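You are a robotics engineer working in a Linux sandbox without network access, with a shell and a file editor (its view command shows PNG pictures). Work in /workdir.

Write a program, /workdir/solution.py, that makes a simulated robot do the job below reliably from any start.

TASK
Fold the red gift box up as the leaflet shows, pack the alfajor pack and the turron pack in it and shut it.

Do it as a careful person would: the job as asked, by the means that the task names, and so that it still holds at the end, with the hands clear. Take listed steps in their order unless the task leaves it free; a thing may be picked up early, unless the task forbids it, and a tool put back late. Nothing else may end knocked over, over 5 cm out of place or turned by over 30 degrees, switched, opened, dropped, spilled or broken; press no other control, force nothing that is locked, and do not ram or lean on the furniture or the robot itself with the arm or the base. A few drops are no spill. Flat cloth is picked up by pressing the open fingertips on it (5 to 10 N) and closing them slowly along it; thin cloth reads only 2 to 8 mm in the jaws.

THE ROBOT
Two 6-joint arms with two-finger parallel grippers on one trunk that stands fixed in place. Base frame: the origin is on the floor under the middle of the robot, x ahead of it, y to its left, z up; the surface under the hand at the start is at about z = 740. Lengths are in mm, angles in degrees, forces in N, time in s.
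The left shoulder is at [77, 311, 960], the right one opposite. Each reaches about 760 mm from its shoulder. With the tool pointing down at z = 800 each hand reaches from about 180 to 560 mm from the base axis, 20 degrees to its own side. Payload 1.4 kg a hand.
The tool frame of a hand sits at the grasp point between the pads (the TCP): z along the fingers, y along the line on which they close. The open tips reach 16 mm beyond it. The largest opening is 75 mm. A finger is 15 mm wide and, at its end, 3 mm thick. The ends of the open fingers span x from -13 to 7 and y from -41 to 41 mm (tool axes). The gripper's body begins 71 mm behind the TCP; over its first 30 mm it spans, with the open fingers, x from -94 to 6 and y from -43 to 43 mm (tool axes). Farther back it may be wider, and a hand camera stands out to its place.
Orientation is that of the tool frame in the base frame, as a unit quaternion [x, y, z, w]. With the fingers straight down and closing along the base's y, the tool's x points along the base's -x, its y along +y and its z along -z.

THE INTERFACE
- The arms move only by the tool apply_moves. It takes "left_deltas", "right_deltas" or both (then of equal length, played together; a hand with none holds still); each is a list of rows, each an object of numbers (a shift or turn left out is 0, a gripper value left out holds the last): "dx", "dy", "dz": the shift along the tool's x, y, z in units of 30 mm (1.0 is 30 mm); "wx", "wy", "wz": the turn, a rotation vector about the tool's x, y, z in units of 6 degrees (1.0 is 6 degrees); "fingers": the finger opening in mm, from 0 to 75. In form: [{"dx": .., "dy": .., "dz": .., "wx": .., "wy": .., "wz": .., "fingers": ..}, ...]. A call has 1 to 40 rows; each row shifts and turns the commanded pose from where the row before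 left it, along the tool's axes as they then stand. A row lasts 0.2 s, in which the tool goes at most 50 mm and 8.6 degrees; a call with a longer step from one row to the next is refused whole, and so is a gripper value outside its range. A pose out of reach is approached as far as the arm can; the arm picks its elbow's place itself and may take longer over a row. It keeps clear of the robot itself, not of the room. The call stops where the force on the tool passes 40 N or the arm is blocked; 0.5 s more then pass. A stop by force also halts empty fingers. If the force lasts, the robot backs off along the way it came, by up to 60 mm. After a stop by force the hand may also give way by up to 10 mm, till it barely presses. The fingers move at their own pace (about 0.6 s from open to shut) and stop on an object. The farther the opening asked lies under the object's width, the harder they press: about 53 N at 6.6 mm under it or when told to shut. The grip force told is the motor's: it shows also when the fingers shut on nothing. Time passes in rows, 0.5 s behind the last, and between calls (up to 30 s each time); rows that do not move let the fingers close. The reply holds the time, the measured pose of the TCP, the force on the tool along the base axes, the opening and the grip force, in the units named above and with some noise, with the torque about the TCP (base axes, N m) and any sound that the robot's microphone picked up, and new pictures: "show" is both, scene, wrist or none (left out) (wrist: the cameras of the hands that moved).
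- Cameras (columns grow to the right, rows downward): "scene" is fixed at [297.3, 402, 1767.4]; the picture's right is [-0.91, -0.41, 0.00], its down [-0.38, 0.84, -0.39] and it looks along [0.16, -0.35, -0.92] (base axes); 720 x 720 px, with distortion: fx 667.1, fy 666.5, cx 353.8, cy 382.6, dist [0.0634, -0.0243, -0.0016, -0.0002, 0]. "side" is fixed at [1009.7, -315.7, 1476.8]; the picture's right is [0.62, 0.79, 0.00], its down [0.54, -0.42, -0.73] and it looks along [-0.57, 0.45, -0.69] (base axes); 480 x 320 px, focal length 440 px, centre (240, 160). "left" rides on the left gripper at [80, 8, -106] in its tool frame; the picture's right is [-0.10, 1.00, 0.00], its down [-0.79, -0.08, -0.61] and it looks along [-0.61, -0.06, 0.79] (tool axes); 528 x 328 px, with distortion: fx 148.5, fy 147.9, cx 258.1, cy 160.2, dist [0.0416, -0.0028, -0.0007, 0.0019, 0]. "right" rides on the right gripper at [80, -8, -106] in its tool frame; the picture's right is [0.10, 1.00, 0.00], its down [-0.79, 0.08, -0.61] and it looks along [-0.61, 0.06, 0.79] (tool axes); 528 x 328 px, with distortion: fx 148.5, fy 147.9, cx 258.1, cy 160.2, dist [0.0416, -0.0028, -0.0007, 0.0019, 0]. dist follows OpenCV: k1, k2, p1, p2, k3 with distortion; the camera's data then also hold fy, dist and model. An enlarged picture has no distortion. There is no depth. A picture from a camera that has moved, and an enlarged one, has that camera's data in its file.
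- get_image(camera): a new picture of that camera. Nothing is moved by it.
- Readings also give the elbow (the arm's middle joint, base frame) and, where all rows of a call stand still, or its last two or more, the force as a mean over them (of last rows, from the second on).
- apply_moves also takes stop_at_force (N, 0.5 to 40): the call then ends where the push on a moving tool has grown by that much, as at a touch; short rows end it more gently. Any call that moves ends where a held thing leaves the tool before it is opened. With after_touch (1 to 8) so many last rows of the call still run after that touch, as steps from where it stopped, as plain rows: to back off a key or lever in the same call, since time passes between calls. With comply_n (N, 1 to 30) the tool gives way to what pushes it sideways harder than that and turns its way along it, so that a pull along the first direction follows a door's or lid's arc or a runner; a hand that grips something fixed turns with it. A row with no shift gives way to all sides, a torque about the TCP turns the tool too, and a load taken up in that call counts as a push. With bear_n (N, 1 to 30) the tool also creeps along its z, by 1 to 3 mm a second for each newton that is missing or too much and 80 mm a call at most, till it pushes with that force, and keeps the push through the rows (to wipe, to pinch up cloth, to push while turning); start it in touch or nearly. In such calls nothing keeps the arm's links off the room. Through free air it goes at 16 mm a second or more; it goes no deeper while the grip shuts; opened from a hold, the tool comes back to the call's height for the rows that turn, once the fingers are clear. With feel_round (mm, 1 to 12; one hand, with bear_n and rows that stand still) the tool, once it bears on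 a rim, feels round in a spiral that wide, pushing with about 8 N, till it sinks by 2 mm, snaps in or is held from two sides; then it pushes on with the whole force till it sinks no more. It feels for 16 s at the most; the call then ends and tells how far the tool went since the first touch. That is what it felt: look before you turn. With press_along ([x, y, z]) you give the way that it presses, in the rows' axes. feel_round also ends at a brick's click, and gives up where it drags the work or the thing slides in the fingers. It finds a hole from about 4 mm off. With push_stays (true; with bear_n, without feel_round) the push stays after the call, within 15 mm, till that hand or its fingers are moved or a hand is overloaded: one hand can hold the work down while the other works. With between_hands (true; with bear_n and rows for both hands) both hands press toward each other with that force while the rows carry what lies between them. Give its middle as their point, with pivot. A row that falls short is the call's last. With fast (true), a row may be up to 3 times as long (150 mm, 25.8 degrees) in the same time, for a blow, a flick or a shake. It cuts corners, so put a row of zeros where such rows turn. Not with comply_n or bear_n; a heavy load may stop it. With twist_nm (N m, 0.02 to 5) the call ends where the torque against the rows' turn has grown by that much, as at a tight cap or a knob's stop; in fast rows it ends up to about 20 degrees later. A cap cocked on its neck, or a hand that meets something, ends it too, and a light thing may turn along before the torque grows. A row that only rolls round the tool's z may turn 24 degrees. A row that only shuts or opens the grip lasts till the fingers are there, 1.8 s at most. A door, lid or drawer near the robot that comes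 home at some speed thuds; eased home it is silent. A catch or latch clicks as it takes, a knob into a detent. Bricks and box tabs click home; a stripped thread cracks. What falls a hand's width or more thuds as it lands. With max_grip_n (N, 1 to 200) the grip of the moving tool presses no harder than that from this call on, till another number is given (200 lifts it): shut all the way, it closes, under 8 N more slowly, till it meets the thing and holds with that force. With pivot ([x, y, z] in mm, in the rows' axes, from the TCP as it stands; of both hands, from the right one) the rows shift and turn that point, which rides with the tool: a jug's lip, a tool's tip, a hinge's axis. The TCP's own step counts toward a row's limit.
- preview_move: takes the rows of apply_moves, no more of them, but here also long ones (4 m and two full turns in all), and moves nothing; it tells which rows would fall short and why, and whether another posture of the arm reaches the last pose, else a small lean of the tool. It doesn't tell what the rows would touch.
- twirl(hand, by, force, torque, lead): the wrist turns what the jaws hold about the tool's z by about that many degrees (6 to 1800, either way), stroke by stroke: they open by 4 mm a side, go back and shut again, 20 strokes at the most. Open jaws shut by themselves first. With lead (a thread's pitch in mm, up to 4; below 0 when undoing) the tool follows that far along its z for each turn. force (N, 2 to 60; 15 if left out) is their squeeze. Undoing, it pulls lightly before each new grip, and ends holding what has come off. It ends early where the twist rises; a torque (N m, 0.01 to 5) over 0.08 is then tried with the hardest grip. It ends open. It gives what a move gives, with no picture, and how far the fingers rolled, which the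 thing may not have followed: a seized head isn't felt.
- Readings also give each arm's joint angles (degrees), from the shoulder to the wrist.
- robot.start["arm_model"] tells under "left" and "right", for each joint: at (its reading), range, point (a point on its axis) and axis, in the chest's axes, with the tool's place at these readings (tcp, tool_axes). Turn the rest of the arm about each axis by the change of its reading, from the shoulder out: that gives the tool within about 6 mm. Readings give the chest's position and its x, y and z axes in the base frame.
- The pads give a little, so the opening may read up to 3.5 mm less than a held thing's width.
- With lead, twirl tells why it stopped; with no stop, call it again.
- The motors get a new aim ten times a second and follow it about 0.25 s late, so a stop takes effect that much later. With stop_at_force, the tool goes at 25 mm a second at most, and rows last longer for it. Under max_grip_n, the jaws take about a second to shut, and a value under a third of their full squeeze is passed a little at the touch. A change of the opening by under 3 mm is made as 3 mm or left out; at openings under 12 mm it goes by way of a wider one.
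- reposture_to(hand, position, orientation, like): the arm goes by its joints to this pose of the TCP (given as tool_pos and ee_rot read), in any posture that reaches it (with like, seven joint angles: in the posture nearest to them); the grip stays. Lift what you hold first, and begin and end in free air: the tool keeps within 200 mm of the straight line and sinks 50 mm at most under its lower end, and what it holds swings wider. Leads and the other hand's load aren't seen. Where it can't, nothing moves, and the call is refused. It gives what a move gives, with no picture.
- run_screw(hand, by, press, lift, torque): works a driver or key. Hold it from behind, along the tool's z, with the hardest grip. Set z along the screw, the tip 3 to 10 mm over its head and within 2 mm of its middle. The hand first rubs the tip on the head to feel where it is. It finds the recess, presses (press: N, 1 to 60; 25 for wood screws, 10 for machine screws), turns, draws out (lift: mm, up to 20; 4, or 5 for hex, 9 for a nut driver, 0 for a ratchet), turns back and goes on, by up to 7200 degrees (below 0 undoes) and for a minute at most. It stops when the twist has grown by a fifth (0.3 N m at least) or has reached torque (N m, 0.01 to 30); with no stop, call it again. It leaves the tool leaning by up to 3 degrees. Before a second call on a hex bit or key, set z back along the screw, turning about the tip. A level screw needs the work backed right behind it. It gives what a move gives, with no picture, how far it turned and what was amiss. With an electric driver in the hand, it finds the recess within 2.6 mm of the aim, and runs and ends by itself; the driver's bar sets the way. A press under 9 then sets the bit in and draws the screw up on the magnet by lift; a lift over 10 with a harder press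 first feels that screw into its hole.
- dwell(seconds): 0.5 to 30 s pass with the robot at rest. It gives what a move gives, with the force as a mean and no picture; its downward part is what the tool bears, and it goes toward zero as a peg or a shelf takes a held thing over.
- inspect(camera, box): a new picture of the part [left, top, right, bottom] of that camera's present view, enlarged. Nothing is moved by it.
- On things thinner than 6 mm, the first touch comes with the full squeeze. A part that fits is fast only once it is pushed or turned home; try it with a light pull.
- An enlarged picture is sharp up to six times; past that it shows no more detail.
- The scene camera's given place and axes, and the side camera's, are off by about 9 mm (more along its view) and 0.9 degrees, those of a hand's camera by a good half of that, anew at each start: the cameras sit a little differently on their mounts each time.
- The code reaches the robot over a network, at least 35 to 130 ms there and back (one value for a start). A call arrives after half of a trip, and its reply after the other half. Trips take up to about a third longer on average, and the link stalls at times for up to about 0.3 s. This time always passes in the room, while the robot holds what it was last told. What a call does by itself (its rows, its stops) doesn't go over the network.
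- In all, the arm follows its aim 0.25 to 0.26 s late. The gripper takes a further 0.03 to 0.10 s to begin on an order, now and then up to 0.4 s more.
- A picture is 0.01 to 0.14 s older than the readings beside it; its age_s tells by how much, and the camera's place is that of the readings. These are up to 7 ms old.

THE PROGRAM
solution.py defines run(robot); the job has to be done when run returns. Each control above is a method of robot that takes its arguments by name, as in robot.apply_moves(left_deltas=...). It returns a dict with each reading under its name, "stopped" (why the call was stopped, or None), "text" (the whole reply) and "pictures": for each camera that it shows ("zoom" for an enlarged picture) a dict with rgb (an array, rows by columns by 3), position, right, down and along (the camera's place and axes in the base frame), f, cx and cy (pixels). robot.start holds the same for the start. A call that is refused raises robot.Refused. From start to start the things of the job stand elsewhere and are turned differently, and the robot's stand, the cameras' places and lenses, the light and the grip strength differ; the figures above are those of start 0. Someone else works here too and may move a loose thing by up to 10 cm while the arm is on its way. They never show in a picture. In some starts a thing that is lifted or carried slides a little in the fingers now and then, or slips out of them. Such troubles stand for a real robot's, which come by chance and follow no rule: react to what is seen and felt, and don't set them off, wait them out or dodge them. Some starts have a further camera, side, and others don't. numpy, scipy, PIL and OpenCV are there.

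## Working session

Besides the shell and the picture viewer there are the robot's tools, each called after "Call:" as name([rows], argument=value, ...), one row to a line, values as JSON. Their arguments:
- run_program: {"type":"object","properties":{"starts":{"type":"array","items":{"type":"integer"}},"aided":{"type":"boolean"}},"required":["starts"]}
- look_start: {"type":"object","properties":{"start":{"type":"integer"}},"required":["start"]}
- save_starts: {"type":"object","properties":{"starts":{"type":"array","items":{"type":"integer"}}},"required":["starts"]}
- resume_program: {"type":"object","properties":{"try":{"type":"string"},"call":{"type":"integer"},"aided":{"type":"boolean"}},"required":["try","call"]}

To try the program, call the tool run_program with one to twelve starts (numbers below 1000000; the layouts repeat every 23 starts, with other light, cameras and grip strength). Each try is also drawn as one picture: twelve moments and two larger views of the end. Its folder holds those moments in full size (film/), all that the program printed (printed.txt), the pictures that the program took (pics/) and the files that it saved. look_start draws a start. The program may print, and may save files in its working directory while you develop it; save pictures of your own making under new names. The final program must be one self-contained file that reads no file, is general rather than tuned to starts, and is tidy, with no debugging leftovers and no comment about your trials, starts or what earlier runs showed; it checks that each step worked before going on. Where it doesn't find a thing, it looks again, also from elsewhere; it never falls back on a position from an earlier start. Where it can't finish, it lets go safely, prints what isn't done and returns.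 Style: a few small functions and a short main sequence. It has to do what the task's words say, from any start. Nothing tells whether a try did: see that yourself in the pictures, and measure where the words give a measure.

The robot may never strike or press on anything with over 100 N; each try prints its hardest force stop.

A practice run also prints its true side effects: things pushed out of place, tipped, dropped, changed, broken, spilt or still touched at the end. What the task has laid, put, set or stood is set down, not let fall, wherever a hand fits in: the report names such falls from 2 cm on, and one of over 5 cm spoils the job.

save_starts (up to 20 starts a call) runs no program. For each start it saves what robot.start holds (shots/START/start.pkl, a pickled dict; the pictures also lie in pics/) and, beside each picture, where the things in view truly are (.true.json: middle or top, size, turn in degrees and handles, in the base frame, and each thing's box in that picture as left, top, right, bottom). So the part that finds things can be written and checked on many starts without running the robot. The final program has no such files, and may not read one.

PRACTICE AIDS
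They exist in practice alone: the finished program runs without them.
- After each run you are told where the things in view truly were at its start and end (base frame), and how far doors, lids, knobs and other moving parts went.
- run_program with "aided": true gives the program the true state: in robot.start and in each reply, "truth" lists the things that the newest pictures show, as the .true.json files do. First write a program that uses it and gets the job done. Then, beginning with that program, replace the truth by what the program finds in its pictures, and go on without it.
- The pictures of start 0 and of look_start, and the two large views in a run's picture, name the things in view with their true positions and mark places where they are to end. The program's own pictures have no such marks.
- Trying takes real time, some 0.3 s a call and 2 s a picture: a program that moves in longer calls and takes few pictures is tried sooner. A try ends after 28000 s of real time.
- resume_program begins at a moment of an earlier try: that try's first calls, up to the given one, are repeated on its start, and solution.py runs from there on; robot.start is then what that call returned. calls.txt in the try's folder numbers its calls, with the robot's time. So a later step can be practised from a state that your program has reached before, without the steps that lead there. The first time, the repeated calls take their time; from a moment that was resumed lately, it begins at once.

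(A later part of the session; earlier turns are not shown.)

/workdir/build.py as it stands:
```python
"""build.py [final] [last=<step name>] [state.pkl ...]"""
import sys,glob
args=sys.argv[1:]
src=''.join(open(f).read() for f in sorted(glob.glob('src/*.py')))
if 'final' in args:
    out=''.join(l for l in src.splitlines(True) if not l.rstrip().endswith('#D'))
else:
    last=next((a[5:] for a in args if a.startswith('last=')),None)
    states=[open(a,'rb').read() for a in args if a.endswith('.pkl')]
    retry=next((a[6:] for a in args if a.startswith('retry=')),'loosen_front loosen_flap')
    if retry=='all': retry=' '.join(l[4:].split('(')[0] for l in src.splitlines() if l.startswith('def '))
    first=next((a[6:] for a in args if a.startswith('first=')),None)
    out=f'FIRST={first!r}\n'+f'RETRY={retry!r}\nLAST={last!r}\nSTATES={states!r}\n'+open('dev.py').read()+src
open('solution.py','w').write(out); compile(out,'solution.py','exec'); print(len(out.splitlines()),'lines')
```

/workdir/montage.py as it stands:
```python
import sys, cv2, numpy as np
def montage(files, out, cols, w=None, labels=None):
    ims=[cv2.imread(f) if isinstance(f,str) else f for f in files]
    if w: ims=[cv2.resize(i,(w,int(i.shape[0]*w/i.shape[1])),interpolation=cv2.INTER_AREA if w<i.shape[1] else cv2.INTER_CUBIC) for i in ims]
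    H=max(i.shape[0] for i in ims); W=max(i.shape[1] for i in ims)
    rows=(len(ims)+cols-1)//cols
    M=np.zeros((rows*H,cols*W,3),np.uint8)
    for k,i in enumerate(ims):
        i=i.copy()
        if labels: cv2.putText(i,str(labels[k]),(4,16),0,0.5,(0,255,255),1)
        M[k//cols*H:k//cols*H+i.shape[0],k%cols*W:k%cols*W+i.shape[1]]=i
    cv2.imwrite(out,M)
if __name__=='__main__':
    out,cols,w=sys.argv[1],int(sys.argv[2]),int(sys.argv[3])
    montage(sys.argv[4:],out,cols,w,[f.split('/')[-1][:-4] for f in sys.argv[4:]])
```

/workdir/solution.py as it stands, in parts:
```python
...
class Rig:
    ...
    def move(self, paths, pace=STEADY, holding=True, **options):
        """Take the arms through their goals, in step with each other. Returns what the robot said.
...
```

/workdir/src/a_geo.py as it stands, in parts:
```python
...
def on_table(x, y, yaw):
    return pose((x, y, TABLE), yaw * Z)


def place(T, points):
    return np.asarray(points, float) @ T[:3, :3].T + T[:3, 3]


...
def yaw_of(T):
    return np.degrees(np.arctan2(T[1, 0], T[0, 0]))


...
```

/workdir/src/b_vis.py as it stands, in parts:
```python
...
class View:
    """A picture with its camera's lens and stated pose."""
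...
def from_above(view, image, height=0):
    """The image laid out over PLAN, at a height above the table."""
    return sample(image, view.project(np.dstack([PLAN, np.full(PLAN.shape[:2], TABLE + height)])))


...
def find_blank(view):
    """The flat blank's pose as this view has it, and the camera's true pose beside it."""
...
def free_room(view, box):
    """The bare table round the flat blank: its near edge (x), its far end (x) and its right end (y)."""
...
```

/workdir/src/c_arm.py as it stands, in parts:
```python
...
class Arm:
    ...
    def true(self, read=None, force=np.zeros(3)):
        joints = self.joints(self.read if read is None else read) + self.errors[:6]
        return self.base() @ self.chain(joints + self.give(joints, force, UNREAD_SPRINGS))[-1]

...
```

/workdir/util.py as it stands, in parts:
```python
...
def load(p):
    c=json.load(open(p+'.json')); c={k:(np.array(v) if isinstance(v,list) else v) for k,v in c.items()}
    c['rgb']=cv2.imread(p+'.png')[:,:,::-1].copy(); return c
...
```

View /workdir/v/m.png

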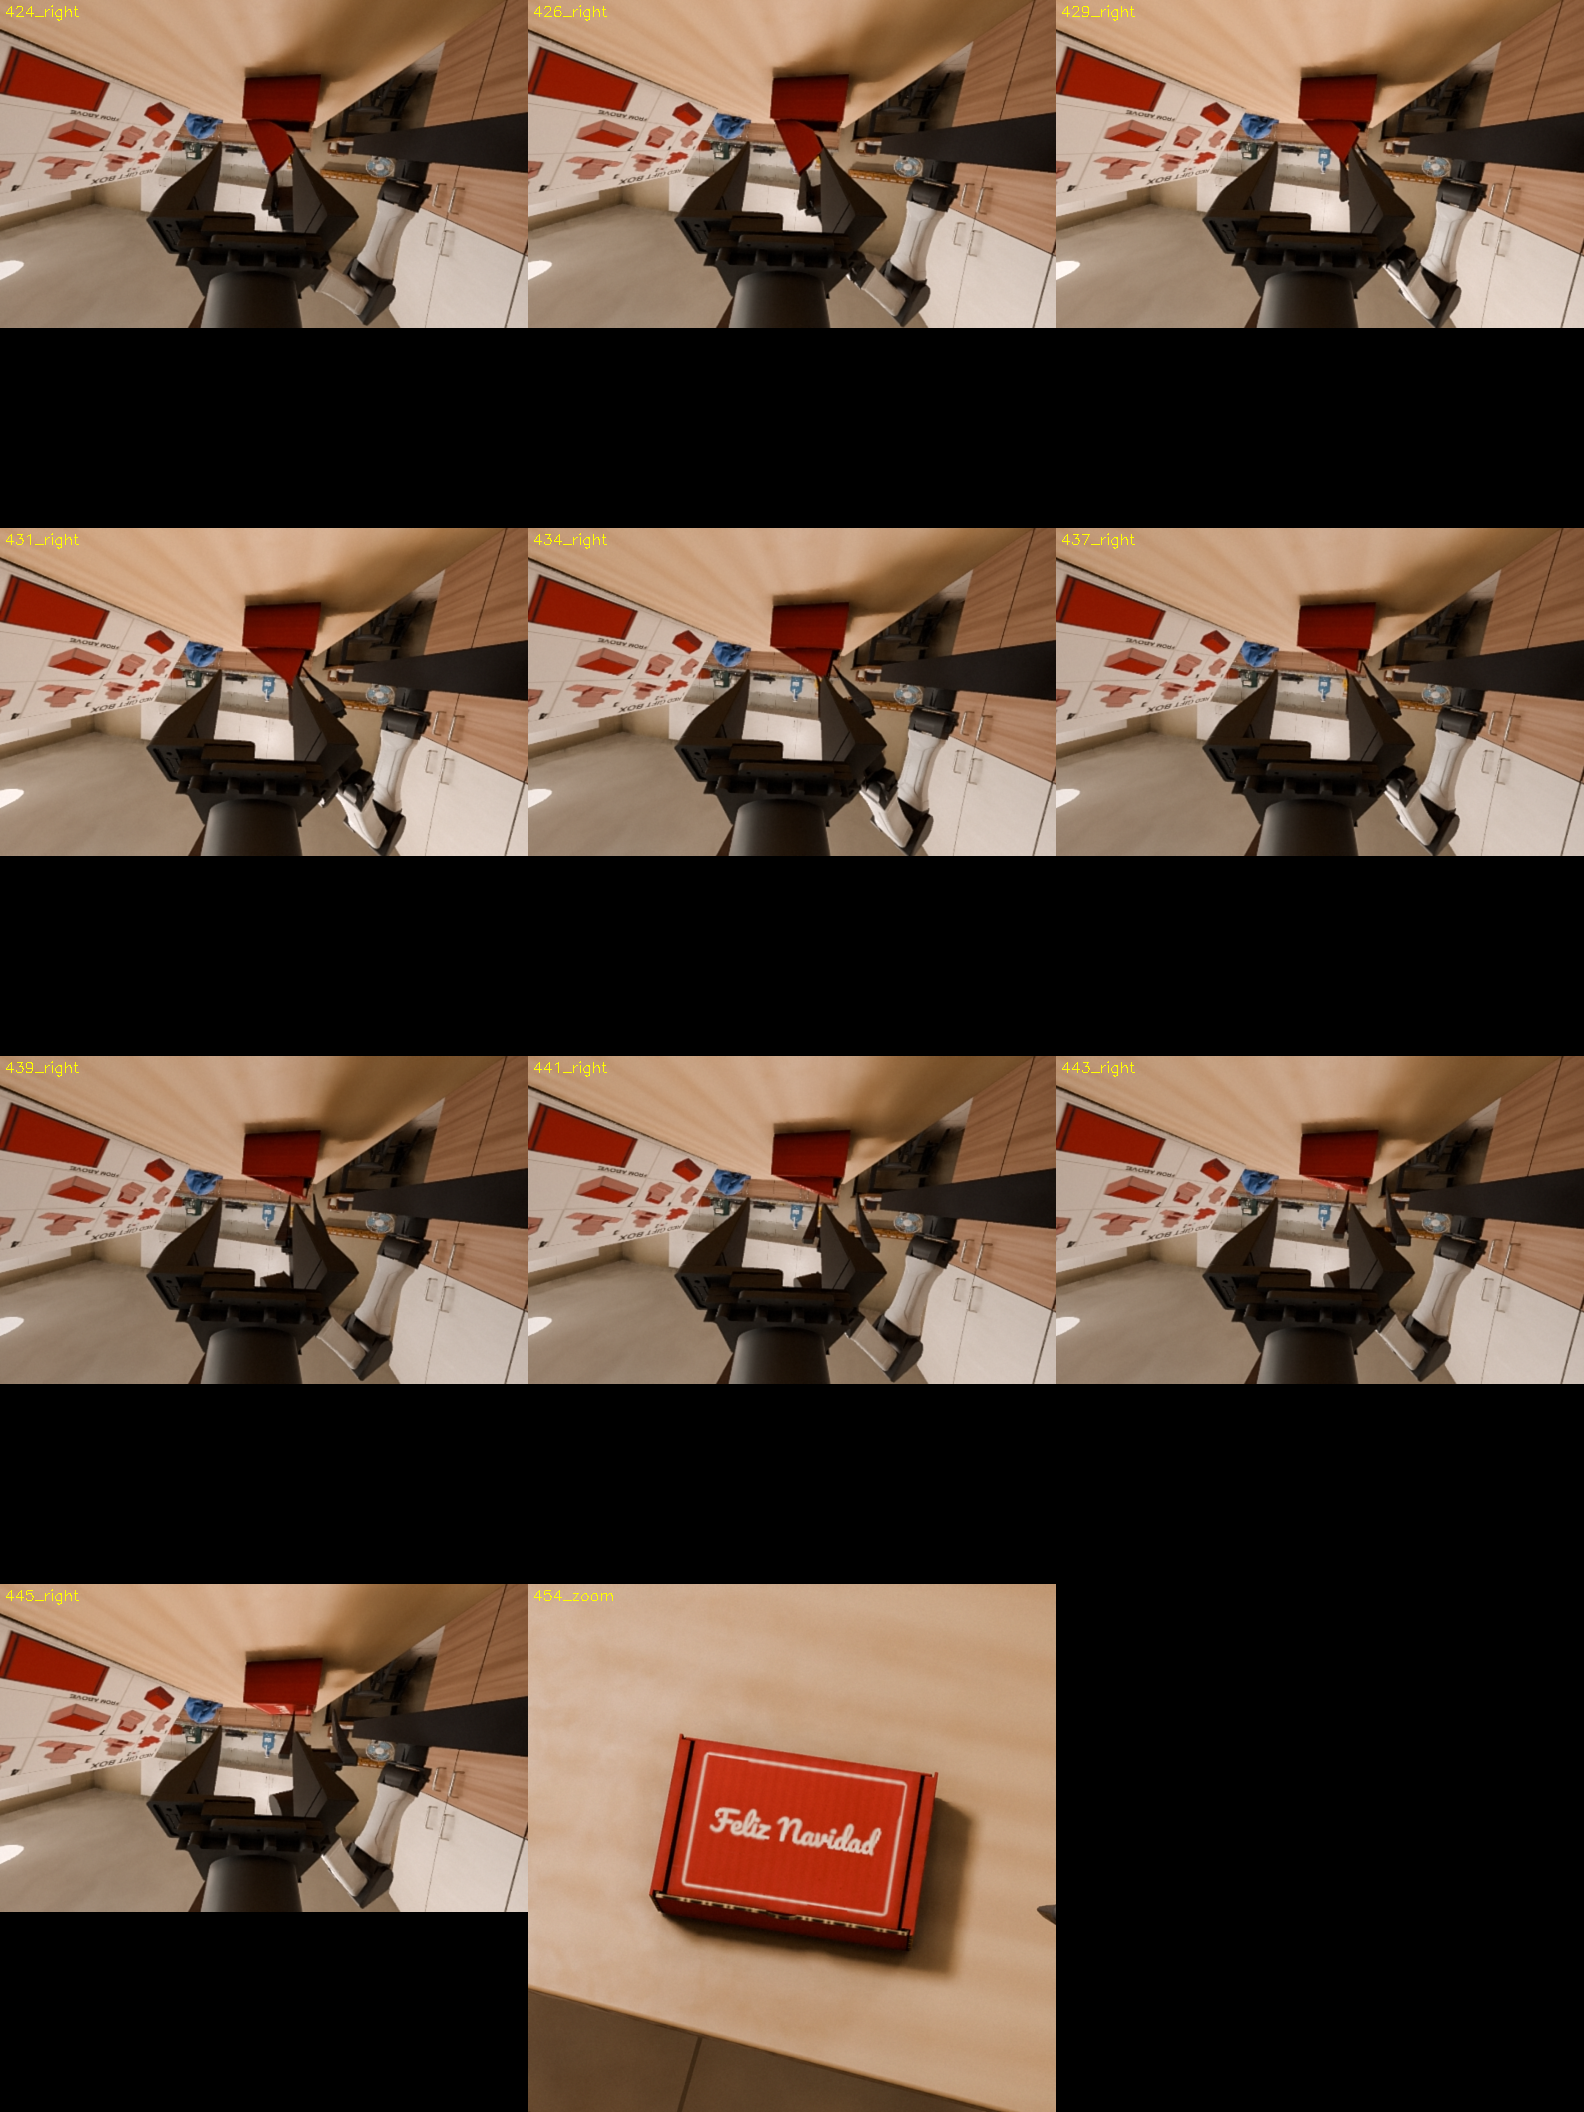

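```bash
cd /workdir
grep -n -A40 "before fold_left_ears" runs/034_start6/log.txt | cut -c1-200 | sed -E 's/  */ /g' | head -50; grep -A32 "before fold_left_ears" runs/028_start6/log.txt | cut -c1-200 | sed -E 's/  */ /g'; grep -A28 "def fold_ears" runs/028_start6/solution.py; cat clr.py; ls runs/034_start6/pics | tail -30
```

```text
1:[135 0s] === state before fold_left_ears call 135
2-[136 202s] L tip [299.3 277.2 804.9] off [-0. -0.8 -0.6] F [-0.4 0.5 0.5] w 0.0
3-[136 202s] R tip [431.8 -50.7 774.8] off [-0.5 3.2 0.9] F [0. 1.2 1.1] w 0.0
4-[137 202s] truth ([420.0, 137.0, 741.0], -78.0, 0) front=78
5-[137 202s] scene fit [415. 124.3] -79.6 [222, 188] {'back': 72, 'front': 79}
6-[138 202s] truth ([420.0, 137.0, 741.0], -78.0, 0) front=78
7-[138 202s] hand fit [413.2 125. ] -79.4 196 {'back': 72, 'front': 69}
8-[139 204s] R tip [436. -56. 750.] off [-1.5 2.7 0.1] F [-1. -1.2 0.2] w 0.0
9-[140 205s] R tip [436.3 -56.3 744.6] off [-1.2 2.4 0.7] F [-1.1 0.2 17. ] w 0.0
10-[140 205s] drop right -2.1
11-[141 209s] L tip [359. 177.5 772.7] off [-8.4 0.5 -0.5] F [-1. 0.7 1.2] w 0.0
12-[142 209s] truth ([427.0, 137.0, 742.0], -80.0, 0) back=73 front=108 LFe=3
13-[144 216s] L tip [329. 272.9 781.9] off [ 0.7 1.5 -1.4] F [ 1.1 0.4 -0.8] w 0.0
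14-[145 221s] L tip [435.5 189.6 772.8] off [ 0.3 -0.1 1.1] F [-1.7 0.9 1.5] w 0.0
15-[146 221s] truth ([433.0, 138.0, 742.0], -81.0, 0) back=72 front=79 LFe=3
16-[148 228s] L tip [434.4 292.7 783.4] off [-2.3 0.9 0.3] F [ 0.1 -0.1 -0.2] w 0.0
17-[149 229s] R tip [435.9 -57.3 798.8] off [ 0.3 0.8 -1.4] F [ 0. 0.2 -0.5] w 0.0
18-[150 229s] truth ([433.0, 138.0, 741.0], -81.0, 0) LFe=3
19-[150 229s] scene fit [434. 124.5] -82.9 [28, 93] {'left front ear': 80, 'left back ear': 6}
20-[151 229s] truth ([433.0, 138.0, 741.0], -81.0, 0) LFe=3
21-[151 229s] hand fit [432.4 121.4] -84.4 73 {'left front ear': 81, 'left back ear': 3}
22-[152 231s] L tip [433. 293.6 841.5] off [-1.7 0.8 -2. ] F [ 0.3 -1.1 -0.5] w 0.0
23-[152 231s] === state before fold_right_ears call 152
24-[153 233s] R tip [360. -51.3 799.6] off [ 0.3 0.2 -0.9] F [ 1.3 -0.3 0.1] w 0.0
25-[153 233s] L tip [404.5 305.1 774.8] off [0. 0.6 1.8] F [-0.4 -0.6 0.4] w 0.0
26-[154 233s] truth ([433.0, 138.0, 741.0], -81.0, 0) front=79 LFe=3
27-[154 233s] scene fit [429.8 124.9] -83.6 [195, 212] {'back': 71, 'front': 78}
28-[155 233s] truth ([433.0, 138.0, 741.0], -81.0, 0) front=79 LFe=3
29-[155 233s] hand fit [429.8 124.7] -83.8 194 {'back': 71, 'front': 70}
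30-[156 235s] L tip [399.2 309.4 751.4] off [-0.7 1.8 2.4] F [-0.1 0.3 0.5] w 0.0
31-[157 236s] L tip [401.2 309.3 744.4] off [1.3 1.8 1.4] F [ 1.6 0.2 16.9] w 0.0
32-[157 236s] drop left 2.6
33-[158 239s] R tip [400.5 60.4 771.5] off [-1. -1.2 -1.3] F [ 0.5 -1. 0.6] w 0.0
34-[159 239s] truth ([433.0, 138.0, 742.0], -81.0, 0) back=72 front=81 LFe=3 RFe=141
35-[161 246s] R tip [392. -40.5 781.4] off [ 0.4 -0.5 -1.9] F [ 2.2 0.7 -0.9] w 0.0
36-[162 252s] R tip [470.7 69.5 771.3] off [ 0.6 0.4 -0.8] F [-1.8 -0.8 0.1] w 0.0
37-[163 252s] truth ([433.0, 138.0, 742.0], -81.0, 0) back=66 front=73 LFe=3 RBe=134 RFe=81
38-[165 258s] R tip [501.8 -26.4 782.3] off [ 0.5 1.7 -0.8] F [-1.4 -0.1 0.3] w 0.0
39-[166 259s] L tip [398.2 309.1 800.8] off [-0.9 -0.1 -0. ] F [ 0.8 -0.8 -0.5] w 0.0
40-[167 259s] truth ([433.0, 138.0, 742.0], -81.0, 0) LFe=3 RBe=77 RFe=81
41-[167 259s] scene fit [431.8 125. ] -85.0 [113, 113] {'right front ear': 73, 'right back ear': 80}
[135 200s] === state before fold_left_ears call 135
[136 202s] L tip [299.3 277. 807.3] off [ 0.3 -0.9 -0.3] F [-0.4 -0.3 1.2] w 0.0
[136 202s] R tip [431.3 -50.7 774.7] off [-1. 3.2 0.8] F [0. 0.5 0.2] w 0.0
[137 202s] truth ([420.0, 137.0, 741.0], -78.0, 0) {'front wall': 78.2, 'left front ear': -1.1, 'right front ear': -1.1}
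[137 202s] scene fit [415.1 125.1] -79.7 [141, 145] {}
[138 202s] truth ([420.0, 137.0, 741.0], -78.0, 0) {'front wall': 78.2, 'left front ear': -1.1, 'right front ear': -1.1}
[138 202s] hand fit [412.9 125.9] -79.6 145 {}
[139 203s] R tip [435.4 -53.4 750.6] off [-1.1 4.5 0.7] F [0.4 0.7 0. ] w 0.0
[140 204s] R tip [436.3 -54.6 745.3] off [-0.2 3.2 1.4] F [ 0.2 1.4 18.1] w 0.0
[140 204s] drop right -1.4
[141 208s] L tip [366. 183.4 787.1] off [-1.9 1.2 0.2] F [-1.2 0.5 0.7] w 0.0
[142 208s] truth ([420.0, 137.0, 742.0], -78.0, 0) {'front wall': 74.7, 'back wall': 73.5, 'left front ear': 132.8, 'right front ear': -1.1}
[144 215s] L tip [336.8 275.8 782.2] off [ 1.1 1.8 -1.9] F [ 0.9 -1.1 -0.8] w 0.0
[145 220s] L tip [438.3 195.5 788.3] off [ 0. 0.4 -0.2] F [-1.1 0. 0.3] w 0.0
[146 220s] truth ([420.0, 137.0, 742.0], -78.0, 0) {'back wall': 63.7, 'left front ear': 75.4, 'right front ear': -1.1, 'left back ear': 126.3}
[148 226s] L tip [433.4 293.2 785.3] off [-2.2 0.8 0.6] F [-1.2 -0.7 0.2] w 0.0
[149 228s] R tip [433.2 -56.2 797.8] off [-0.4 0.3 -1.9] F [ 0.8 0.3 -1.3] w 0.0
[150 228s] truth ([420.0, 137.0, 742.0], -78.0, 0) {'left front ear': 75.3, 'right front ear': -1.1, 'left back ear': 72.4}
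[150 228s] scene fit [412.1 124.4] -80.5 [125, 120] {'left front ear': 82, 'left back ear': 66}
[151 228s] truth ([420.0, 137.0, 742.0], -78.0, 0) {'left front ear': 75.3, 'right front ear': -1.1, 'left back ear': 72.4}
[151 228s] hand fit [412.3 123.3] -79.7 65 {'left front ear': 71, 'left back ear': 65}
[152 230s] L tip [432.9 295.2 844.5] off [-1.3 0.8 -1.4] F [-0.1 -0.6 -1.1] w 0.0
[152 230s] === state before fold_right_ears call 152
[153 232s] R tip [359. -53.8 807.1] off [-0.5 0.2 -0.4] F [0.1 0.5 0.9] w 0.0
[153 232s] L tip [369.5 303.7 775.3] off [0.1 0.2 2.3] F [0. 0. 0.1] w 0.0
[154 232s] truth ([420.0, 137.0, 742.0], -78.0, 0) {'front wall': 74.5, 'left front ear': 75.3, 'right front ear': -1.1, 'left back ear': 72.4}
[154 232s] scene fit [411.9 126.2] -80.4 [94, 93] {}
[155 232s] truth ([420.0, 137.0, 742.0], -78.0, 0) {'front wall': 74.5, 'left front ear': 75.3, 'right front ear': -1.1, 'left back ear': 72.4}
[155 232s] hand fit [417.5 123.7] -80.2 145 {}
[156 233s] L tip [374.5 305.1 751.1] off [-1.6 0.8 2.1] F [-1. 0.2 0.6] w 0.0
[157 234s] L tip [377.3 305.2 744.3] off [1.2 0.9 1.3] F [ 1.7 -0.8 18.5] w 0.0
[157 234s] drop left 2.5
[158 238s] R tip [392. 53.4 784.1] off [-2.6 -1.9 -2.9] F [-1.6 -2.1 0.4] w 0.0
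def fold_ears(job, arm, helper):
    """Sweep both ears of the arm's side in, while the helper pins the other side wall to the table."""
    s = outward(arm)
    side = "right" if s > 0 else "left"
    ears = ("front", 1, 58, 0.05), ("back", -1, 38, 0.5)

    def sweep(wall, toward, slope, forward):
        ear, y = f"{side} {wall} ear", -toward * 99

        def behind(angle, radius=42, gap=3, force=1):
            frame = fold(job.box, {**job.angles, ear: angle})[ear]
            tip = place(frame, (s * (90 + radius), y, -gap))
            along = job.box[:3, :3] @ (-s * cos(slope), forward, -sin(slope))
            return Goal(tool(tip, along, Z), 0, force * frame[:3, 2])

        return ([behind(0, 75, 16, 0), behind(0, 47, 16, 0), behind(0, 47), *map(behind, range(15, 136, 15))],
                [behind(105), behind(75, 42, 12, 0), behind(60, 50, 50, 0)])

    def holding():
        return pressing(helper, place(job.box, (-s * 185, -10, 0)), -14 * Z)

    hover(job, lambda: {arm: sweep(*ears[0])[0][0], helper: holding()}, 30, [arm])
    press(job, {helper: holding()})
    for wall, *how in ears:
        crease(job, arm, *sweep(wall, *how), 4)
        job.angles[f"{side} {wall} ear"] = 78
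    let_go(job, helper, 60)
    locate(job, [arm], [f"{side} front ear", f"{side} back ear"])
    let_go(job, arm, 60)
exec(open('fake.py').read())
L,R=Arm('left',1),Arm('right',-1)
A0={'back':90,'front':90,**{f'{s} {p}':90 for s in('left','right') for p in('front ear','back ear','outer','top','inner')}}
def _fill(o):
    c=o[:,:2].astype(np.float32); g=np.stack(np.meshgrid(np.arange(c[:,0].min(),c[:,0].max(),3),np.arange(c[:,1].min(),c[:,1].max(),3)),-1).reshape(-1,2)
    g=[p for p in g if cv2.pointPolygonTest(c,tuple(map(float,p)),False)>=0]
    e=np.linspace(c,np.roll(c,-1,0),40).reshape(-1,2)
    return np.c_[np.r_[g,e],np.full(len(g)+len(e),1.5)]
FILL={k:cKDTree(_fill(o)) for k,o in OUTLINES.items()}
def clear(T,w,box,angles,skip=(),beyond=0):
    G=gripper_points(w); G=place(T,G[G[:,2]<16.1-beyond]); F=fold(box,angles)
    return min((round(FILL[k].query(place(inv(F[k]),G),distance_upper_bound=40)[0].clip(0,40).min()-1.5),k) for k in FILL if k not in skip)
def wx(arm,goals): return min(arm.chain(arm.joints(g.pose))[4][0,3] for g in goals)
def rate(arm,goals):
    r=arm.room(goals); return round(r if r<0 else min(r,(wx(arm,goals)-225)/2))
188_right.json
188_right.png
192_zoom.json
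192_zoom.png
197_zoom.json
197_zoom.png
202_scene.json
202_scene.png
203_right.json
203_right.png
207_scene.json
207_scene.png
208_left.json
208_left.png
211_zoom.json
211_zoom.png
216_scene.json
216_scene.png
217_right.json
217_right.png
222_zoom.json
222_zoom.png
226_scene.json
226_scene.png
227_left.json
227_left.png
230_left.json
230_left.png
232_left.json
232_left.png
```

```bash
cd /workdir; cut -c1-200 runs/043_start6/log.txt | sed -E 's/  */ /g; s/ (LBe|LFe|RBe|RFe|Router|Louter)=(8[7-9]|9[0-2])//g' | head -150; cat t11.py
```

```text
[203 0s] === state before lock_right_side call 203
[204 319s] R tip [467.9 57.5 809.9] off [1.5 1.2 3.4] F [ 0.1 -2.3 1.2] w 47.3
[205 319s] truth ([432.0, 135.0, 741.0], -73.0, 0) back=91 front=84 LBe=71 LFe=74 Rinner=15 Rtop=62
[206 321s] R tip [470.4 52.2 808.6] off [2.8 1.3 3.5] F [ 0.9 -0.4 3. ] w 36.4
[207 321s] truth ([432.0, 135.0, 741.0], -73.0, 0) back=91 front=84 LBe=72 LFe=74 Rinner=16 Rtop=65
[208 322s] R tip [471. 48.3 806.3] off [2.5 1.5 3.6] F [0.6 1.3 3.4] w 26.9
[209 322s] truth ([432.0, 135.0, 741.0], -73.0, 0) back=91 front=83 LBe=72 LFe=74 Rinner=17 Rtop=71
[210 323s] R tip [471. 47.9 803.8] off [2.3 1.7 3.6] F [-1.1 -1.8 6. ] w 23.1
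[211 323s] truth ([432.0, 135.0, 741.0], -73.0, 0) back=91 front=84 LBe=72 LFe=74 Rinner=20 Rtop=85
[212 325s] R tip [472.6 51.3 801.4] off [4.2 3.9 6.2] F [ 0.1 -0.8 5.8] w 23.1
[213 325s] truth ([432.0, 135.0, 741.0], -73.0, 0) back=91 front=84 LBe=72 LFe=74 Rinner=31 Rtop=91
[214 326s] R tip [473. 53. 787.7] off [4.9 4.2 7.4] F [-0.3 -0.7 3.9] w 27.2
[215 326s] truth ([432.0, 135.0, 741.0], -73.0, 0) back=91 front=85 LBe=72 LFe=74 Rinner=47 Rtop=94
[216 328s] R tip [467.9 55. 764.1] off [0.4 3.2 2.7] F [-0.4 0.3 3.1] w 33.3
[217 328s] truth ([432.0, 135.0, 741.0], -73.0, 0) back=91 front=85 LBe=72 LFe=74 Rinner=57 Rtop=95
[218 329s] R tip [470.8 47. 763.5] off [1. 5.9 2.7] F [-2.4 0.4 1.5] w 21.4
[219 329s] truth ([432.0, 135.0, 742.0], -73.0, 0) back=91 front=84 LBe=72 LFe=74 Rinner=75 Rtop=89
[220 330s] R tip [470.8 45.9 762.9] off [1. 4.7 2.1] F [-0.9 -1.8 1.4] w 19.7
[221 330s] truth ([432.0, 135.0, 742.0], -73.0, 0) back=91 front=84 LBe=72 LFe=74 Rinner=81 Rtop=85
[222 331s] R tip [473.5 43.6 766.3] off [3.7 2.4 5.5] F [2.9 3.8 2. ] w 8.5
[223 331s] truth ([432.0, 136.0, 741.0], -73.0, 0) back=91 front=83 LBe=74 LFe=74 Rinner=110 Rtop=70
[224 332s] R tip [471.6 42.1 763.4] off [1.8 1. 2.6] F [-1. 0.6 0.4] w 9.5
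[225 332s] truth ([432.0, 136.0, 742.0], -73.0, 0) back=91 front=83 LBe=74 LFe=74 Rinner=110 Rtop=70
[226 334s] R tip [473.8 43.2 761.6] off [4.1 1.3 7.6] F [-1.8 -3.3 11.1] w 9.5
[227 334s] truth ([432.0, 136.0, 741.0], -73.0, 0) back=91 front=83 LBe=74 LFe=74 Rinner=110 Rtop=70
[228 336s] R tip [475. 44.7 763.5] off [ 5.4 2.8 11.5] F [-4.9 -5.3 24.6] w 9.9
[229 336s] truth ([432.0, 136.0, 741.0], -73.0, 0) back=91 front=83 LBe=74 LFe=74 Rinner=109 Rtop=71
[230 339s] !! heard: click, click
[230 339s] R tip [473.1 41.5 755.8] off [ 3.4 -0.3 5.8] F [-1.3 -1.8 28.5] w 9.9
[231 339s] truth ([432.0, 136.0, 741.0], -73.0, 0) back=91 front=84 LBe=74 LFe=74 Rinner=95 Rtop=86
[232 341s] R tip [468.7 41.3 843.3] off [-1.1 0.1 -1.4] F [-0.4 -0.4 -0.9] w 29.6
[233 341s] truth ([432.0, 136.0, 741.0], -73.0, 0) back=91 front=88 LBe=74 LFe=74 Rinner=91 Rtop=88
[234 343s] L tip [429.7 162.7 898.3] off [-1.5 -1.5 1. ] F [ 0.7 -0.5 -0.3] w 20.1
[235 346s] R tip [ 232.7 -478.6 964.3] off [ 2.7 1.4 -0.7] F [ 0.3 -0.8 0.2] w 29.6
[236 346s] truth ([432.0, 136.0, 741.0], -73.0, 0) back=91 front=88 LBe=73 LFe=74 Rinner=91 Rtop=88
[236 346s] scene fit [427.6 121.3] -75.6 [178, 178] {'back': 90, 'front': 81}
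[237 346s] truth ([432.0, 136.0, 741.0], -73.0, 0) back=91 front=88 LBe=73 LFe=74 Rinner=91 Rtop=88
[237 346s] hand fit [429.3 123.7] -75.6 95 {'back': 90, 'front': 86}
[237 346s] === state before close_left_side call 237
[238 349s] L tip [359.5 131.5 827.7] off [-1.2 0.6 2.4] F [-0.3 -0.3 1. ] w 36.0
[239 349s] truth ([436.0, 138.0, 741.0], -76.0, 0) back=91 front=88 LBe=72 LFe=74 Rinner=91 Rtop=88
[239 349s] scene fit [431.8 123.2] -78.1 [131, 136] {'back': 90, 'front': 91}
[240 349s] truth ([436.0, 138.0, 741.0], -76.0, 0) back=91 front=88 LBe=72 LFe=74 Rinner=91 Rtop=88
[240 349s] hand fit [429. 125.4] -77.7 93 {'back': 89, 'front': 94}
[241 352s] L tip [371.2 138.9 783.2] off [2.1 2. 2.8] F [0.2 0.4 4.8] w 2.7
[242 357s] L tip [340.4 144.2 821.7] off [1.9 1.8 1.6] F [-0.5 -0.7 1. ] w 2.4
[243 357s] truth ([413.0, 116.0, 821.0], -80.0, 58) back=87 front=91 LBe=85 Louter=57 Rinner=91 Rtop=88
[245 365s] L tip [316.1 68.4 838.4] off [ 0.5 0.7 -1.8] F [ 0.7 -1.2 0.5] w 30.6
[246 367s] L tip [359.7 296.8 789.7] off [-0.5 0.7 -1.6] F [-1. 0.4 0.2] w 0.0
[246 367s] R tip [412.5 -29.3 832.4] off [-1.2 1.3 2.4] F [ 1. 0.3 -0.4] w 39.8
[247 367s] truth ([424.0, 73.0, 741.0], -80.0, 0) back=88 front=91 LFe=86 Louter=27 Rinner=91 Rtop=88
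[247 367s] scene fit [415.7 62.1] -81.6 [178, 187] {'back': 86, 'front': 83}
[248 367s] truth ([424.0, 73.0, 741.0], -80.0, 0) back=88 front=91 LFe=86 Louter=27 Rinner=91 Rtop=88
[249 367s] truth ([424.0, 73.0, 741.0], -80.0, 0) back=88 front=91 LFe=86 Louter=27 Rinner=91 Rtop=88
[249 367s] hand fit [418.9 59.5] -80.7 297 {'back': 87, 'front': 92}
[250 370s] L tip [382.7 226. 763.8] off [-1. 1.8 1.2] F [0.3 1.1 0.3] w 0.0
[250 370s] R tip [421.7 -28.7 788.1] off [0.1 2.3 4.1] F [-3.5 0.8 15.8] w 8.8
[251 377s] L tip [402.2 134.3 808.8] off [3.4 2.1 3.2] F [-1.2 1.3 2.6] w 46.9
[252 378s] L tip [401.6 138.8 808.2] off [3.6 1.1 3.9] F [0.7 0.4 1.8] w 36.7
[253 378s] truth ([425.0, 72.0, 741.0], -79.0, 0) front=91 Linner=10 Ltop=71 Rinner=92 Rtop=88
[254 379s] L tip [401.1 142.9 806. ] off [3.8 1. 4.1] F [0. 0. 4.4] w 26.9
[255 379s] truth ([425.0, 72.0, 741.0], -79.0, 0) front=91 Linner=9 Ltop=81 Rinner=92 Rtop=88
[256 381s] L tip [401. 142.9 801.6] off [3.8 0.5 2.2] F [-1.1 0.9 6.4] w 22.8
[257 381s] truth ([425.0, 72.0, 741.0], -79.0, 0) front=91 Linner=11 Ltop=99 Rinner=92 Rtop=88
[258 382s] L tip [402.5 140.7 797.2] off [ 5.2 -0.6 3. ] F [0.4 1. 4. ] w 23.1
[259 382s] truth ([425.0, 72.0, 741.0], -79.0, 0) front=91 Linner=30 Ltop=99 Rinner=92 Rtop=88
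[260 384s] L tip [402.6 139.2 782.7] off [ 5. -0.6 3.3] F [-1.3 0.4 4.6] w 27.2
[261 384s] truth ([425.0, 72.0, 741.0], -79.0, 0) front=91 Linner=46 Ltop=99 Rinner=92 Rtop=88
[262 385s] L tip [399.9 136.2 762.1] off [ 1.8 -0.6 1.5] F [0.1 0.2 2.1] w 33.3
[263 385s] truth ([425.0, 72.0, 741.0], -79.0, 0) back=88 front=91 Linner=54 Ltop=99 Rinner=92 Rtop=88
[264 386s] L tip [400.5 142.9 762.8] off [ 4.2 -4.7 2.9] F [ 1.3 -0.5 2. ] w 22.8
[265 386s] truth ([425.0, 72.0, 741.0], -79.0, 0) back=88 front=91 Linner=71 Ltop=92 Rinner=92 Rtop=88
[266 387s] L tip [399.4 143.7 761.8] off [ 3.1 -3.8 1.9] F [-1. 0.6 1.8] w 22.1
[267 387s] truth ([425.0, 72.0, 741.0], -79.0, 0) back=88 front=91 Linner=72 Ltop=91 Rinner=92 Rtop=88
[268 388s] L tip [399.9 147.4 763.5] off [ 3.6 -0.2 3.6] F [ 3.4 -2.2 2.3] w 8.8
[269 388s] truth ([425.0, 72.0, 742.0], -79.0, 0) back=88 front=91 Linner=109 Ltop=71 Rinner=92 Rtop=88
[270 389s] L tip [398.9 148.5 762.3] off [2.6 1. 2.4] F [ 0.1 -1.5 1.9] w 9.5
[271 389s] truth ([425.0, 72.0, 741.0], -79.0, 0) back=88 front=91 Linner=108 Ltop=72 Rinner=92 Rtop=88
[272 392s] !! heard: click, click
[272 392s] L tip [420.7 150.8 755.9] off [-7.3 -1.2 1.9] F [-15.7 2. 32.5] w 10.2
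[273 392s] truth ([431.0, 70.0, 741.0], -81.0, 0) back=89 front=91 Linner=90 Ltop=91 Rinner=92 Rtop=88
[274 394s] L tip [395.1 149.6 843.5] off [-1.2 2.1 -0.2] F [-1.1 0.2 -0.5] w 30.3
[275 394s] truth ([433.0, 71.0, 741.0], -81.0, 0) front=90 Linner=88 Ltop=92 Rinner=92 Rtop=88
[276 395s] R tip [421.6 -32.2 867.3] off [-0. -1.2 -2.7] F [-0.1 -0.2 -1.3] w 35.7
[277 398s] L tip [228.2 482.2 963.5] off [-1.8 2.2 -1.5] F [-1.1 -0.8 0. ] w 30.3
[277 398s] R tip [ 233.7 -480.4 963. ] off [ 3.7 -0.4 -2. ] F [ 0.6 -0.1 -0.6] w 35.7
[278 398s] truth ([432.0, 71.0, 741.0], -81.0, 0) Linner=88 Ltop=92
[278 398s] scene fit [424.3 58.6] -82.8 [200, 197] {'back': 87, 'front': 86}
[278 398s] === state before end call 278
exec(open('fake.py').read())
A={'back':77,'front':77,**{f'{s} {w} ear':80 for s in('left','right') for w in('front','back')}}
trial(on_table(413,125,-80),A,close_right_side,close_left_side,verbose=1,room=(300,700,-240))
```

```bash
cd /workdir; cat load.py; cat > t22.py <<'E'
exec(open('load.py').read())
import pickle,json,glob
out={}
for n in range(23):
    st=pickle.load(open(f'shots/{n}/start.pkl','rb'))
    v=View(st['pictures']['scene']); box,sp=find_blank(v); v.pose=sp
    room=free_room(v,box)
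    T=json.load(open(glob.glob(f'shots/{n}/pics/*scene.true.json')[0]))
    T=T if isinstance(T,list) else T.get('things',T)
    d={t['name']:t for t in T}
    b=d.get('sweets board'); 
    c=np.array(b['centre']); sz=b['size']; cor=place(on_table(c[0],c[1],b['yaw']),[(i*sz[0]/2,j*sz[1]/2,0) for i in(-1,1) for j in(-1,1)])
    other=[(k,np.round(t['centre'][:2])) for k,t in d.items() if 'box' not in k and 'pack' not in k and 'board' not in k]
    print(n,box[:2,3].round(),round(yaw_of(box)),room,'board x',cor[:,0].min().round(),cor[:,0].max().round(),'ymax',cor[:,1].max().round(),'at x',cor[cor[:,1].argmax(),0].round(),other)
    out[n]=(box,room,cor,{k:(d[k]['centre'],d[k]['yaw']) for k in('alfajor pack','turron pack') if k in d})
pickle.dump(out,open('layouts.pkl','wb'))
E
python3 t22.py
```

```text
import glob,pickle,json,time
_src=''.join(open(f).read() for f in sorted(glob.glob('/workdir/src/*.py')))
class _Dev:
    def log(s,*a): print(*a)
    def __getattr__(s,n): return lambda *a,**k: None
dev=_Dev()
exec(_src)
np.set_printoptions(precision=1,suppress=True,linewidth=220)
from montage import montage
def loadpic(p):
    c=json.load(open(p+'.json')); c['rgb']=cv2.imread(p+'.png')[:,:,::-1].copy(); return c
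0 [504.  80.] 8 (np.float64(168.0), np.float64(768.0), np.float64(-132.0)) board x 350.0 540.0 ymax -124.0 at x 540.0 []Traceback (most recent call last):
  File "/workdir/t22.py", line 12, in <module>
    c=np.array(b['centre']); sz=b['size']; cor=place(on_table(c[0],c[1],b['yaw']),[(i*sz[0]/2,j*sz[1]/2,0) for i in(-1,1) for j in(-1,1)])
               ~^^^^^^^^^^
TypeError: 'NoneType' object is not subscriptable
```

```bash
cd /workdir; python3 - <<'E'
s=open('t22.py').read()
s=s.replace("b=d.get('sweets board'); ","b=d.get('sweets board') or dict(centre=[0,-999,0],size=[1,1],yaw=0)").replace("room,'board","np.array(room),'board").replace("T=json.load(open(glob.glob(f'shots/{n}/pics/*scene.true.json')[0]))\n    T=T if isinstance(T,list) else T.get('things',T)","T=[t for f in glob.glob(f'shots/{n}/pics/*.true.json') for J in [json.load(open(f))] for t in (J if isinstance(J,list) else J['things'])]")
open('t22.py','w').write(s)
E
python3 t22.py; python3 montage.py v/m.png 6 330 $(for n in $(seq 0 22); do ls shots/$n/pics/*scene.png; done)
```

```text
0 [504.  80.] 8 [ 168.  768. -132.] board x 350.0 540.0 ymax -124.0 at x 540.0 []
1 [388. 112.] 144 [ 188.  512. -116.] board x -0.0 0.0 ymax -998.0 at x -0.0 []
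2 [488. 240.] -116 [372. 812. -20.] board x -0.0 0.0 ymax -998.0 at x -0.0 []
3 [476. 176.] -32 [416. 748.  36.] board x 283.0 519.0 ymax 5.0 at x 431.0 []
4 [464. 208.] -8 [408. 760.  44.] board x -0.0 0.0 ymax -998.0 at x -0.0 []
5 [424. 156.] -72 [328. 724. -12.] board x -0.0 0.0 ymax -998.0 at x -0.0 []
6 [436.  96.] -124 [ 260.  764. -260.] board x 393.0 591.0 ymax -233.0 at x 583.0 []
7 [520.  92.] -4 [ 272.  888. -112.] board x 403.0 621.0 ymax -141.0 at x 587.0 []
8 [552.  96.] 28 [ 272.  776. -192.] board x 322.0 556.0 ymax -168.0 at x 419.0 []
9 [496.  96.] -48 [ 396.  748. -112.] board x -0.0 0.0 ymax -998.0 at x -0.0 []
10 [488. 140.] 24 [216. 736. -68.] board x 326.0 536.0 ymax -50.0 at x 450.0 []
11 [348. 144.] -112 [ 360.  648. -116.] board x -0.0 0.0 ymax -998.0 at x -0.0 []
12 [464. 192.] 68 [164. 768.  60.] board x 340.0 542.0 ymax -135.0 at x 530.0 []
13 [372.  44.] -48 [ 296.  664. -108.] board x 287.0 437.0 ymax -206.0 at x 427.0 []
14 [448. 144.] -116 [168. 680. -48.] board x -0.0 0.0 ymax -998.0 at x -0.0 []
15 [420. 200.] -56 [208. 712.  16.] board x 265.0 483.0 ymax 16.0 at x 385.0 []
16 [500. 112.] -60 [ 280.  792. -160.] board x 384.0 618.0 ymax -144.0 at x 454.0 []
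17 [340. 120.] -20 [296. 508. -20.] board x -0.0 0.0 ymax -998.0 at x -0.0 []
18 [452. 104.] -84 [ 272.  748. -156.] board x -0.0 0.0 ymax -998.0 at x -0.0 []
19 [436. 172.] -60 [ 336.  724. -144.] board x 292.0 528.0 ymax -140.0 at x 440.0 []
20 [408. 120.] -120 [304. 756. -56.] board x -0.0 0.0 ymax -998.0 at x -0.0 []
21 [580. 224.] 64 [428. 824. -72.] board x -0.0 0.0 ymax -998.0 at x -0.0 []
22 [376. 108.] -52 [ 300.  632. -148.] board x 290.0 486.0 ymax -171.0 at x 355.0 []
```

View /workdir/v/m.png

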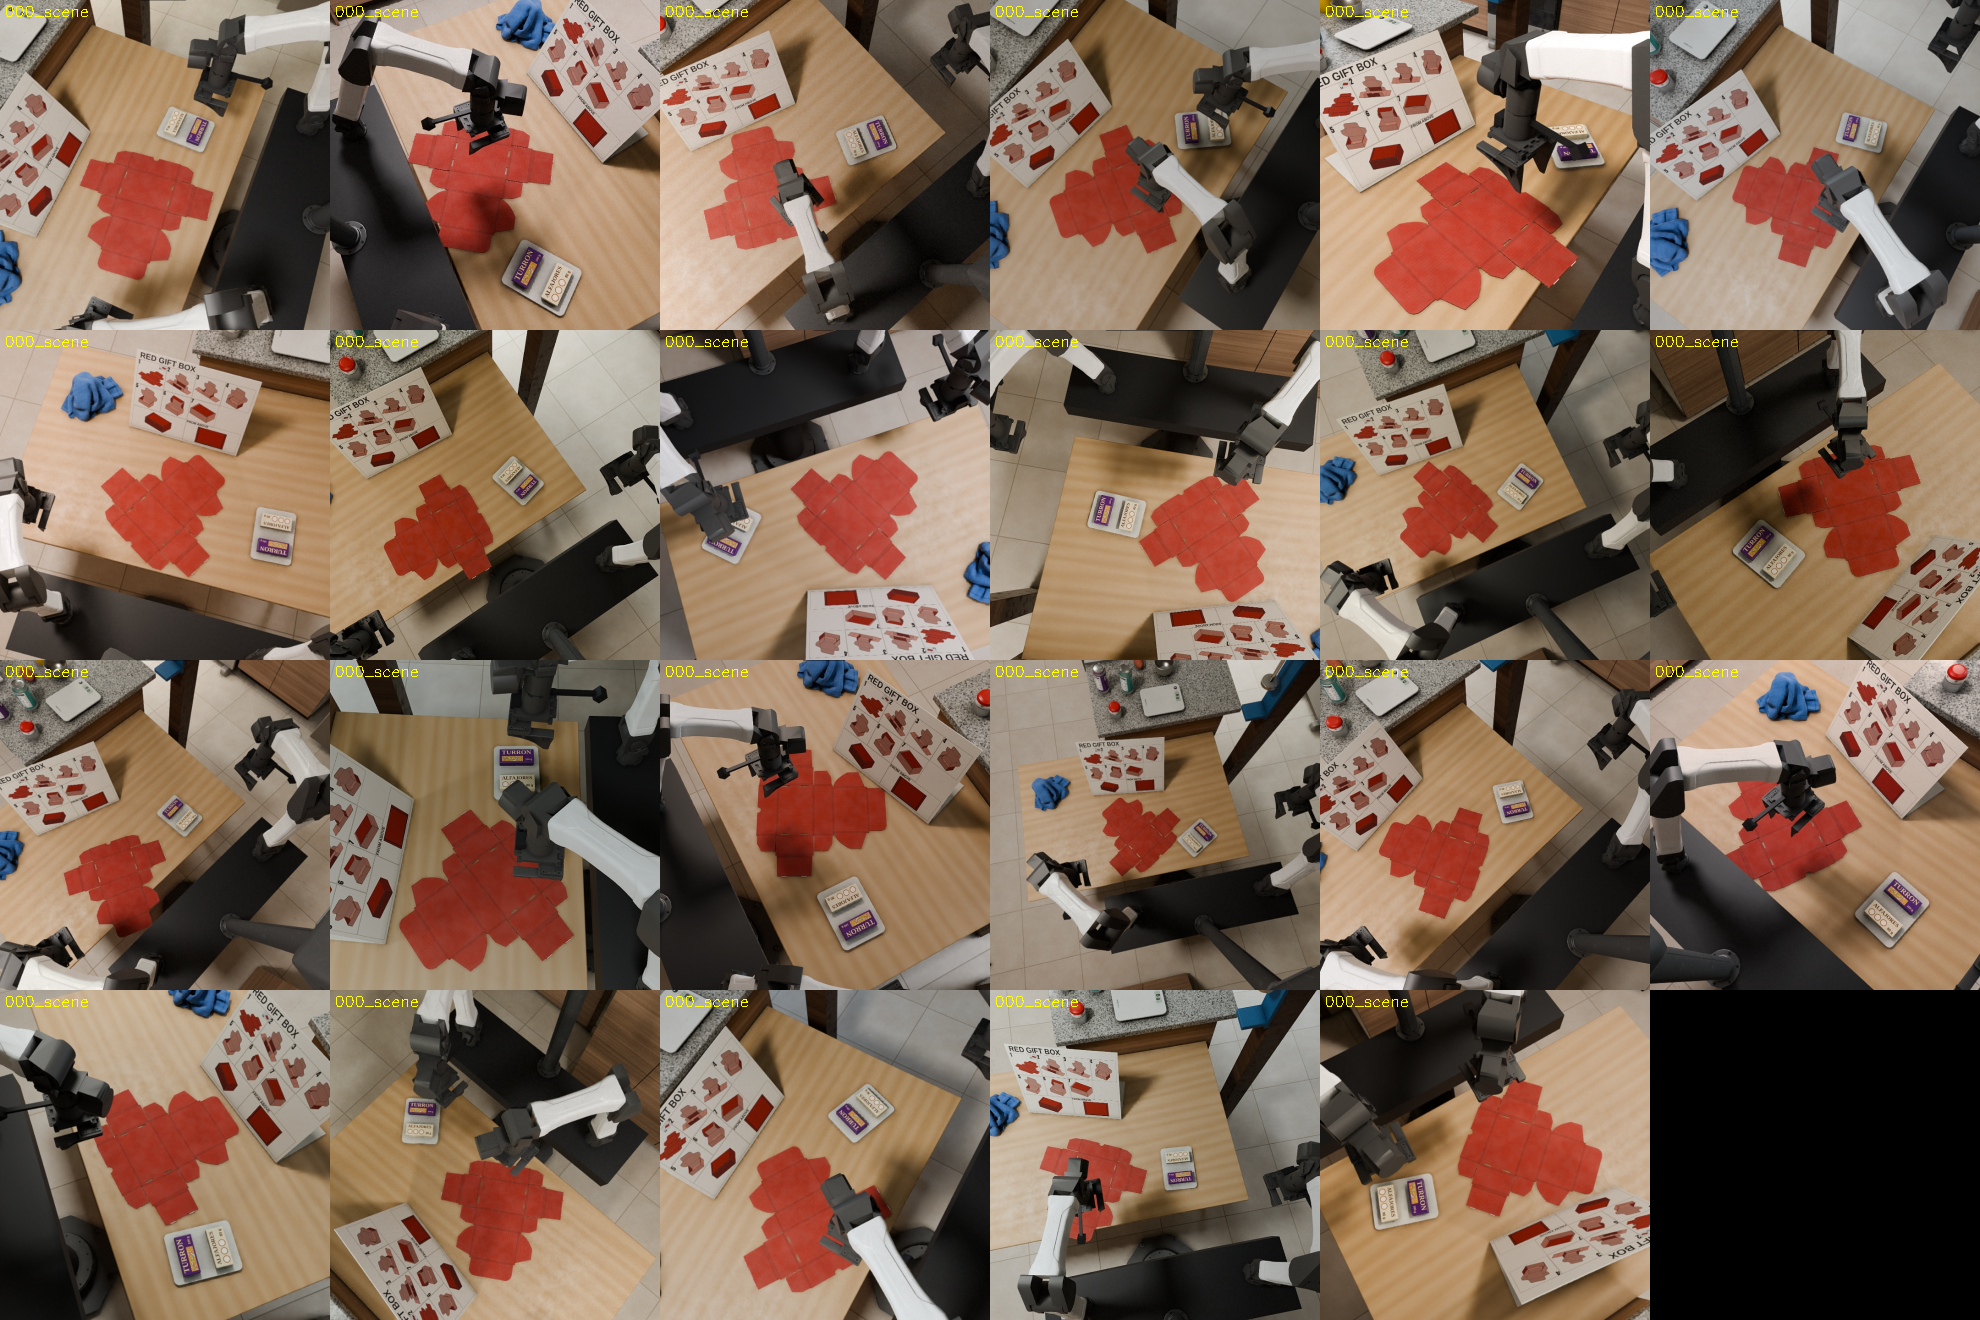

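```bash
cd /workdir; cat > t23.py <<'E'
exec(open('load.py').read())
ims=[]
for n in range(23):
    st=pickle.load(open(f'shots/{n}/start.pkl','rb'))
    v=View(st['pictures']['scene']); box,sp=find_blank(v); v.pose=sp
    near,far,right=free_room(v,box)
    im=np.nan_to_num(np.dstack([from_above(v,v.rgb[...,k]) for k in(2,1,0)])).astype(np.uint8).copy()
    cv2.line(im,(0,int(near/4)),(400,int(near/4)),(0,255,0)); cv2.line(im,(0,int(far/4)),(400,int(far/4)),(0,255,0)); cv2.line(im,(int((right+600)/4),0),(int((right+600)/4),300),(255,0,0))
    cv2.line(im,(150,0),(150,20),(255,255,255))
    ims.append(np.ascontiguousarray(im[::-1,::-1]))
montage(ims,'v/m.png',6,325,list(range(23)))
E
python3 t23.py
```

```text
(no output)
```

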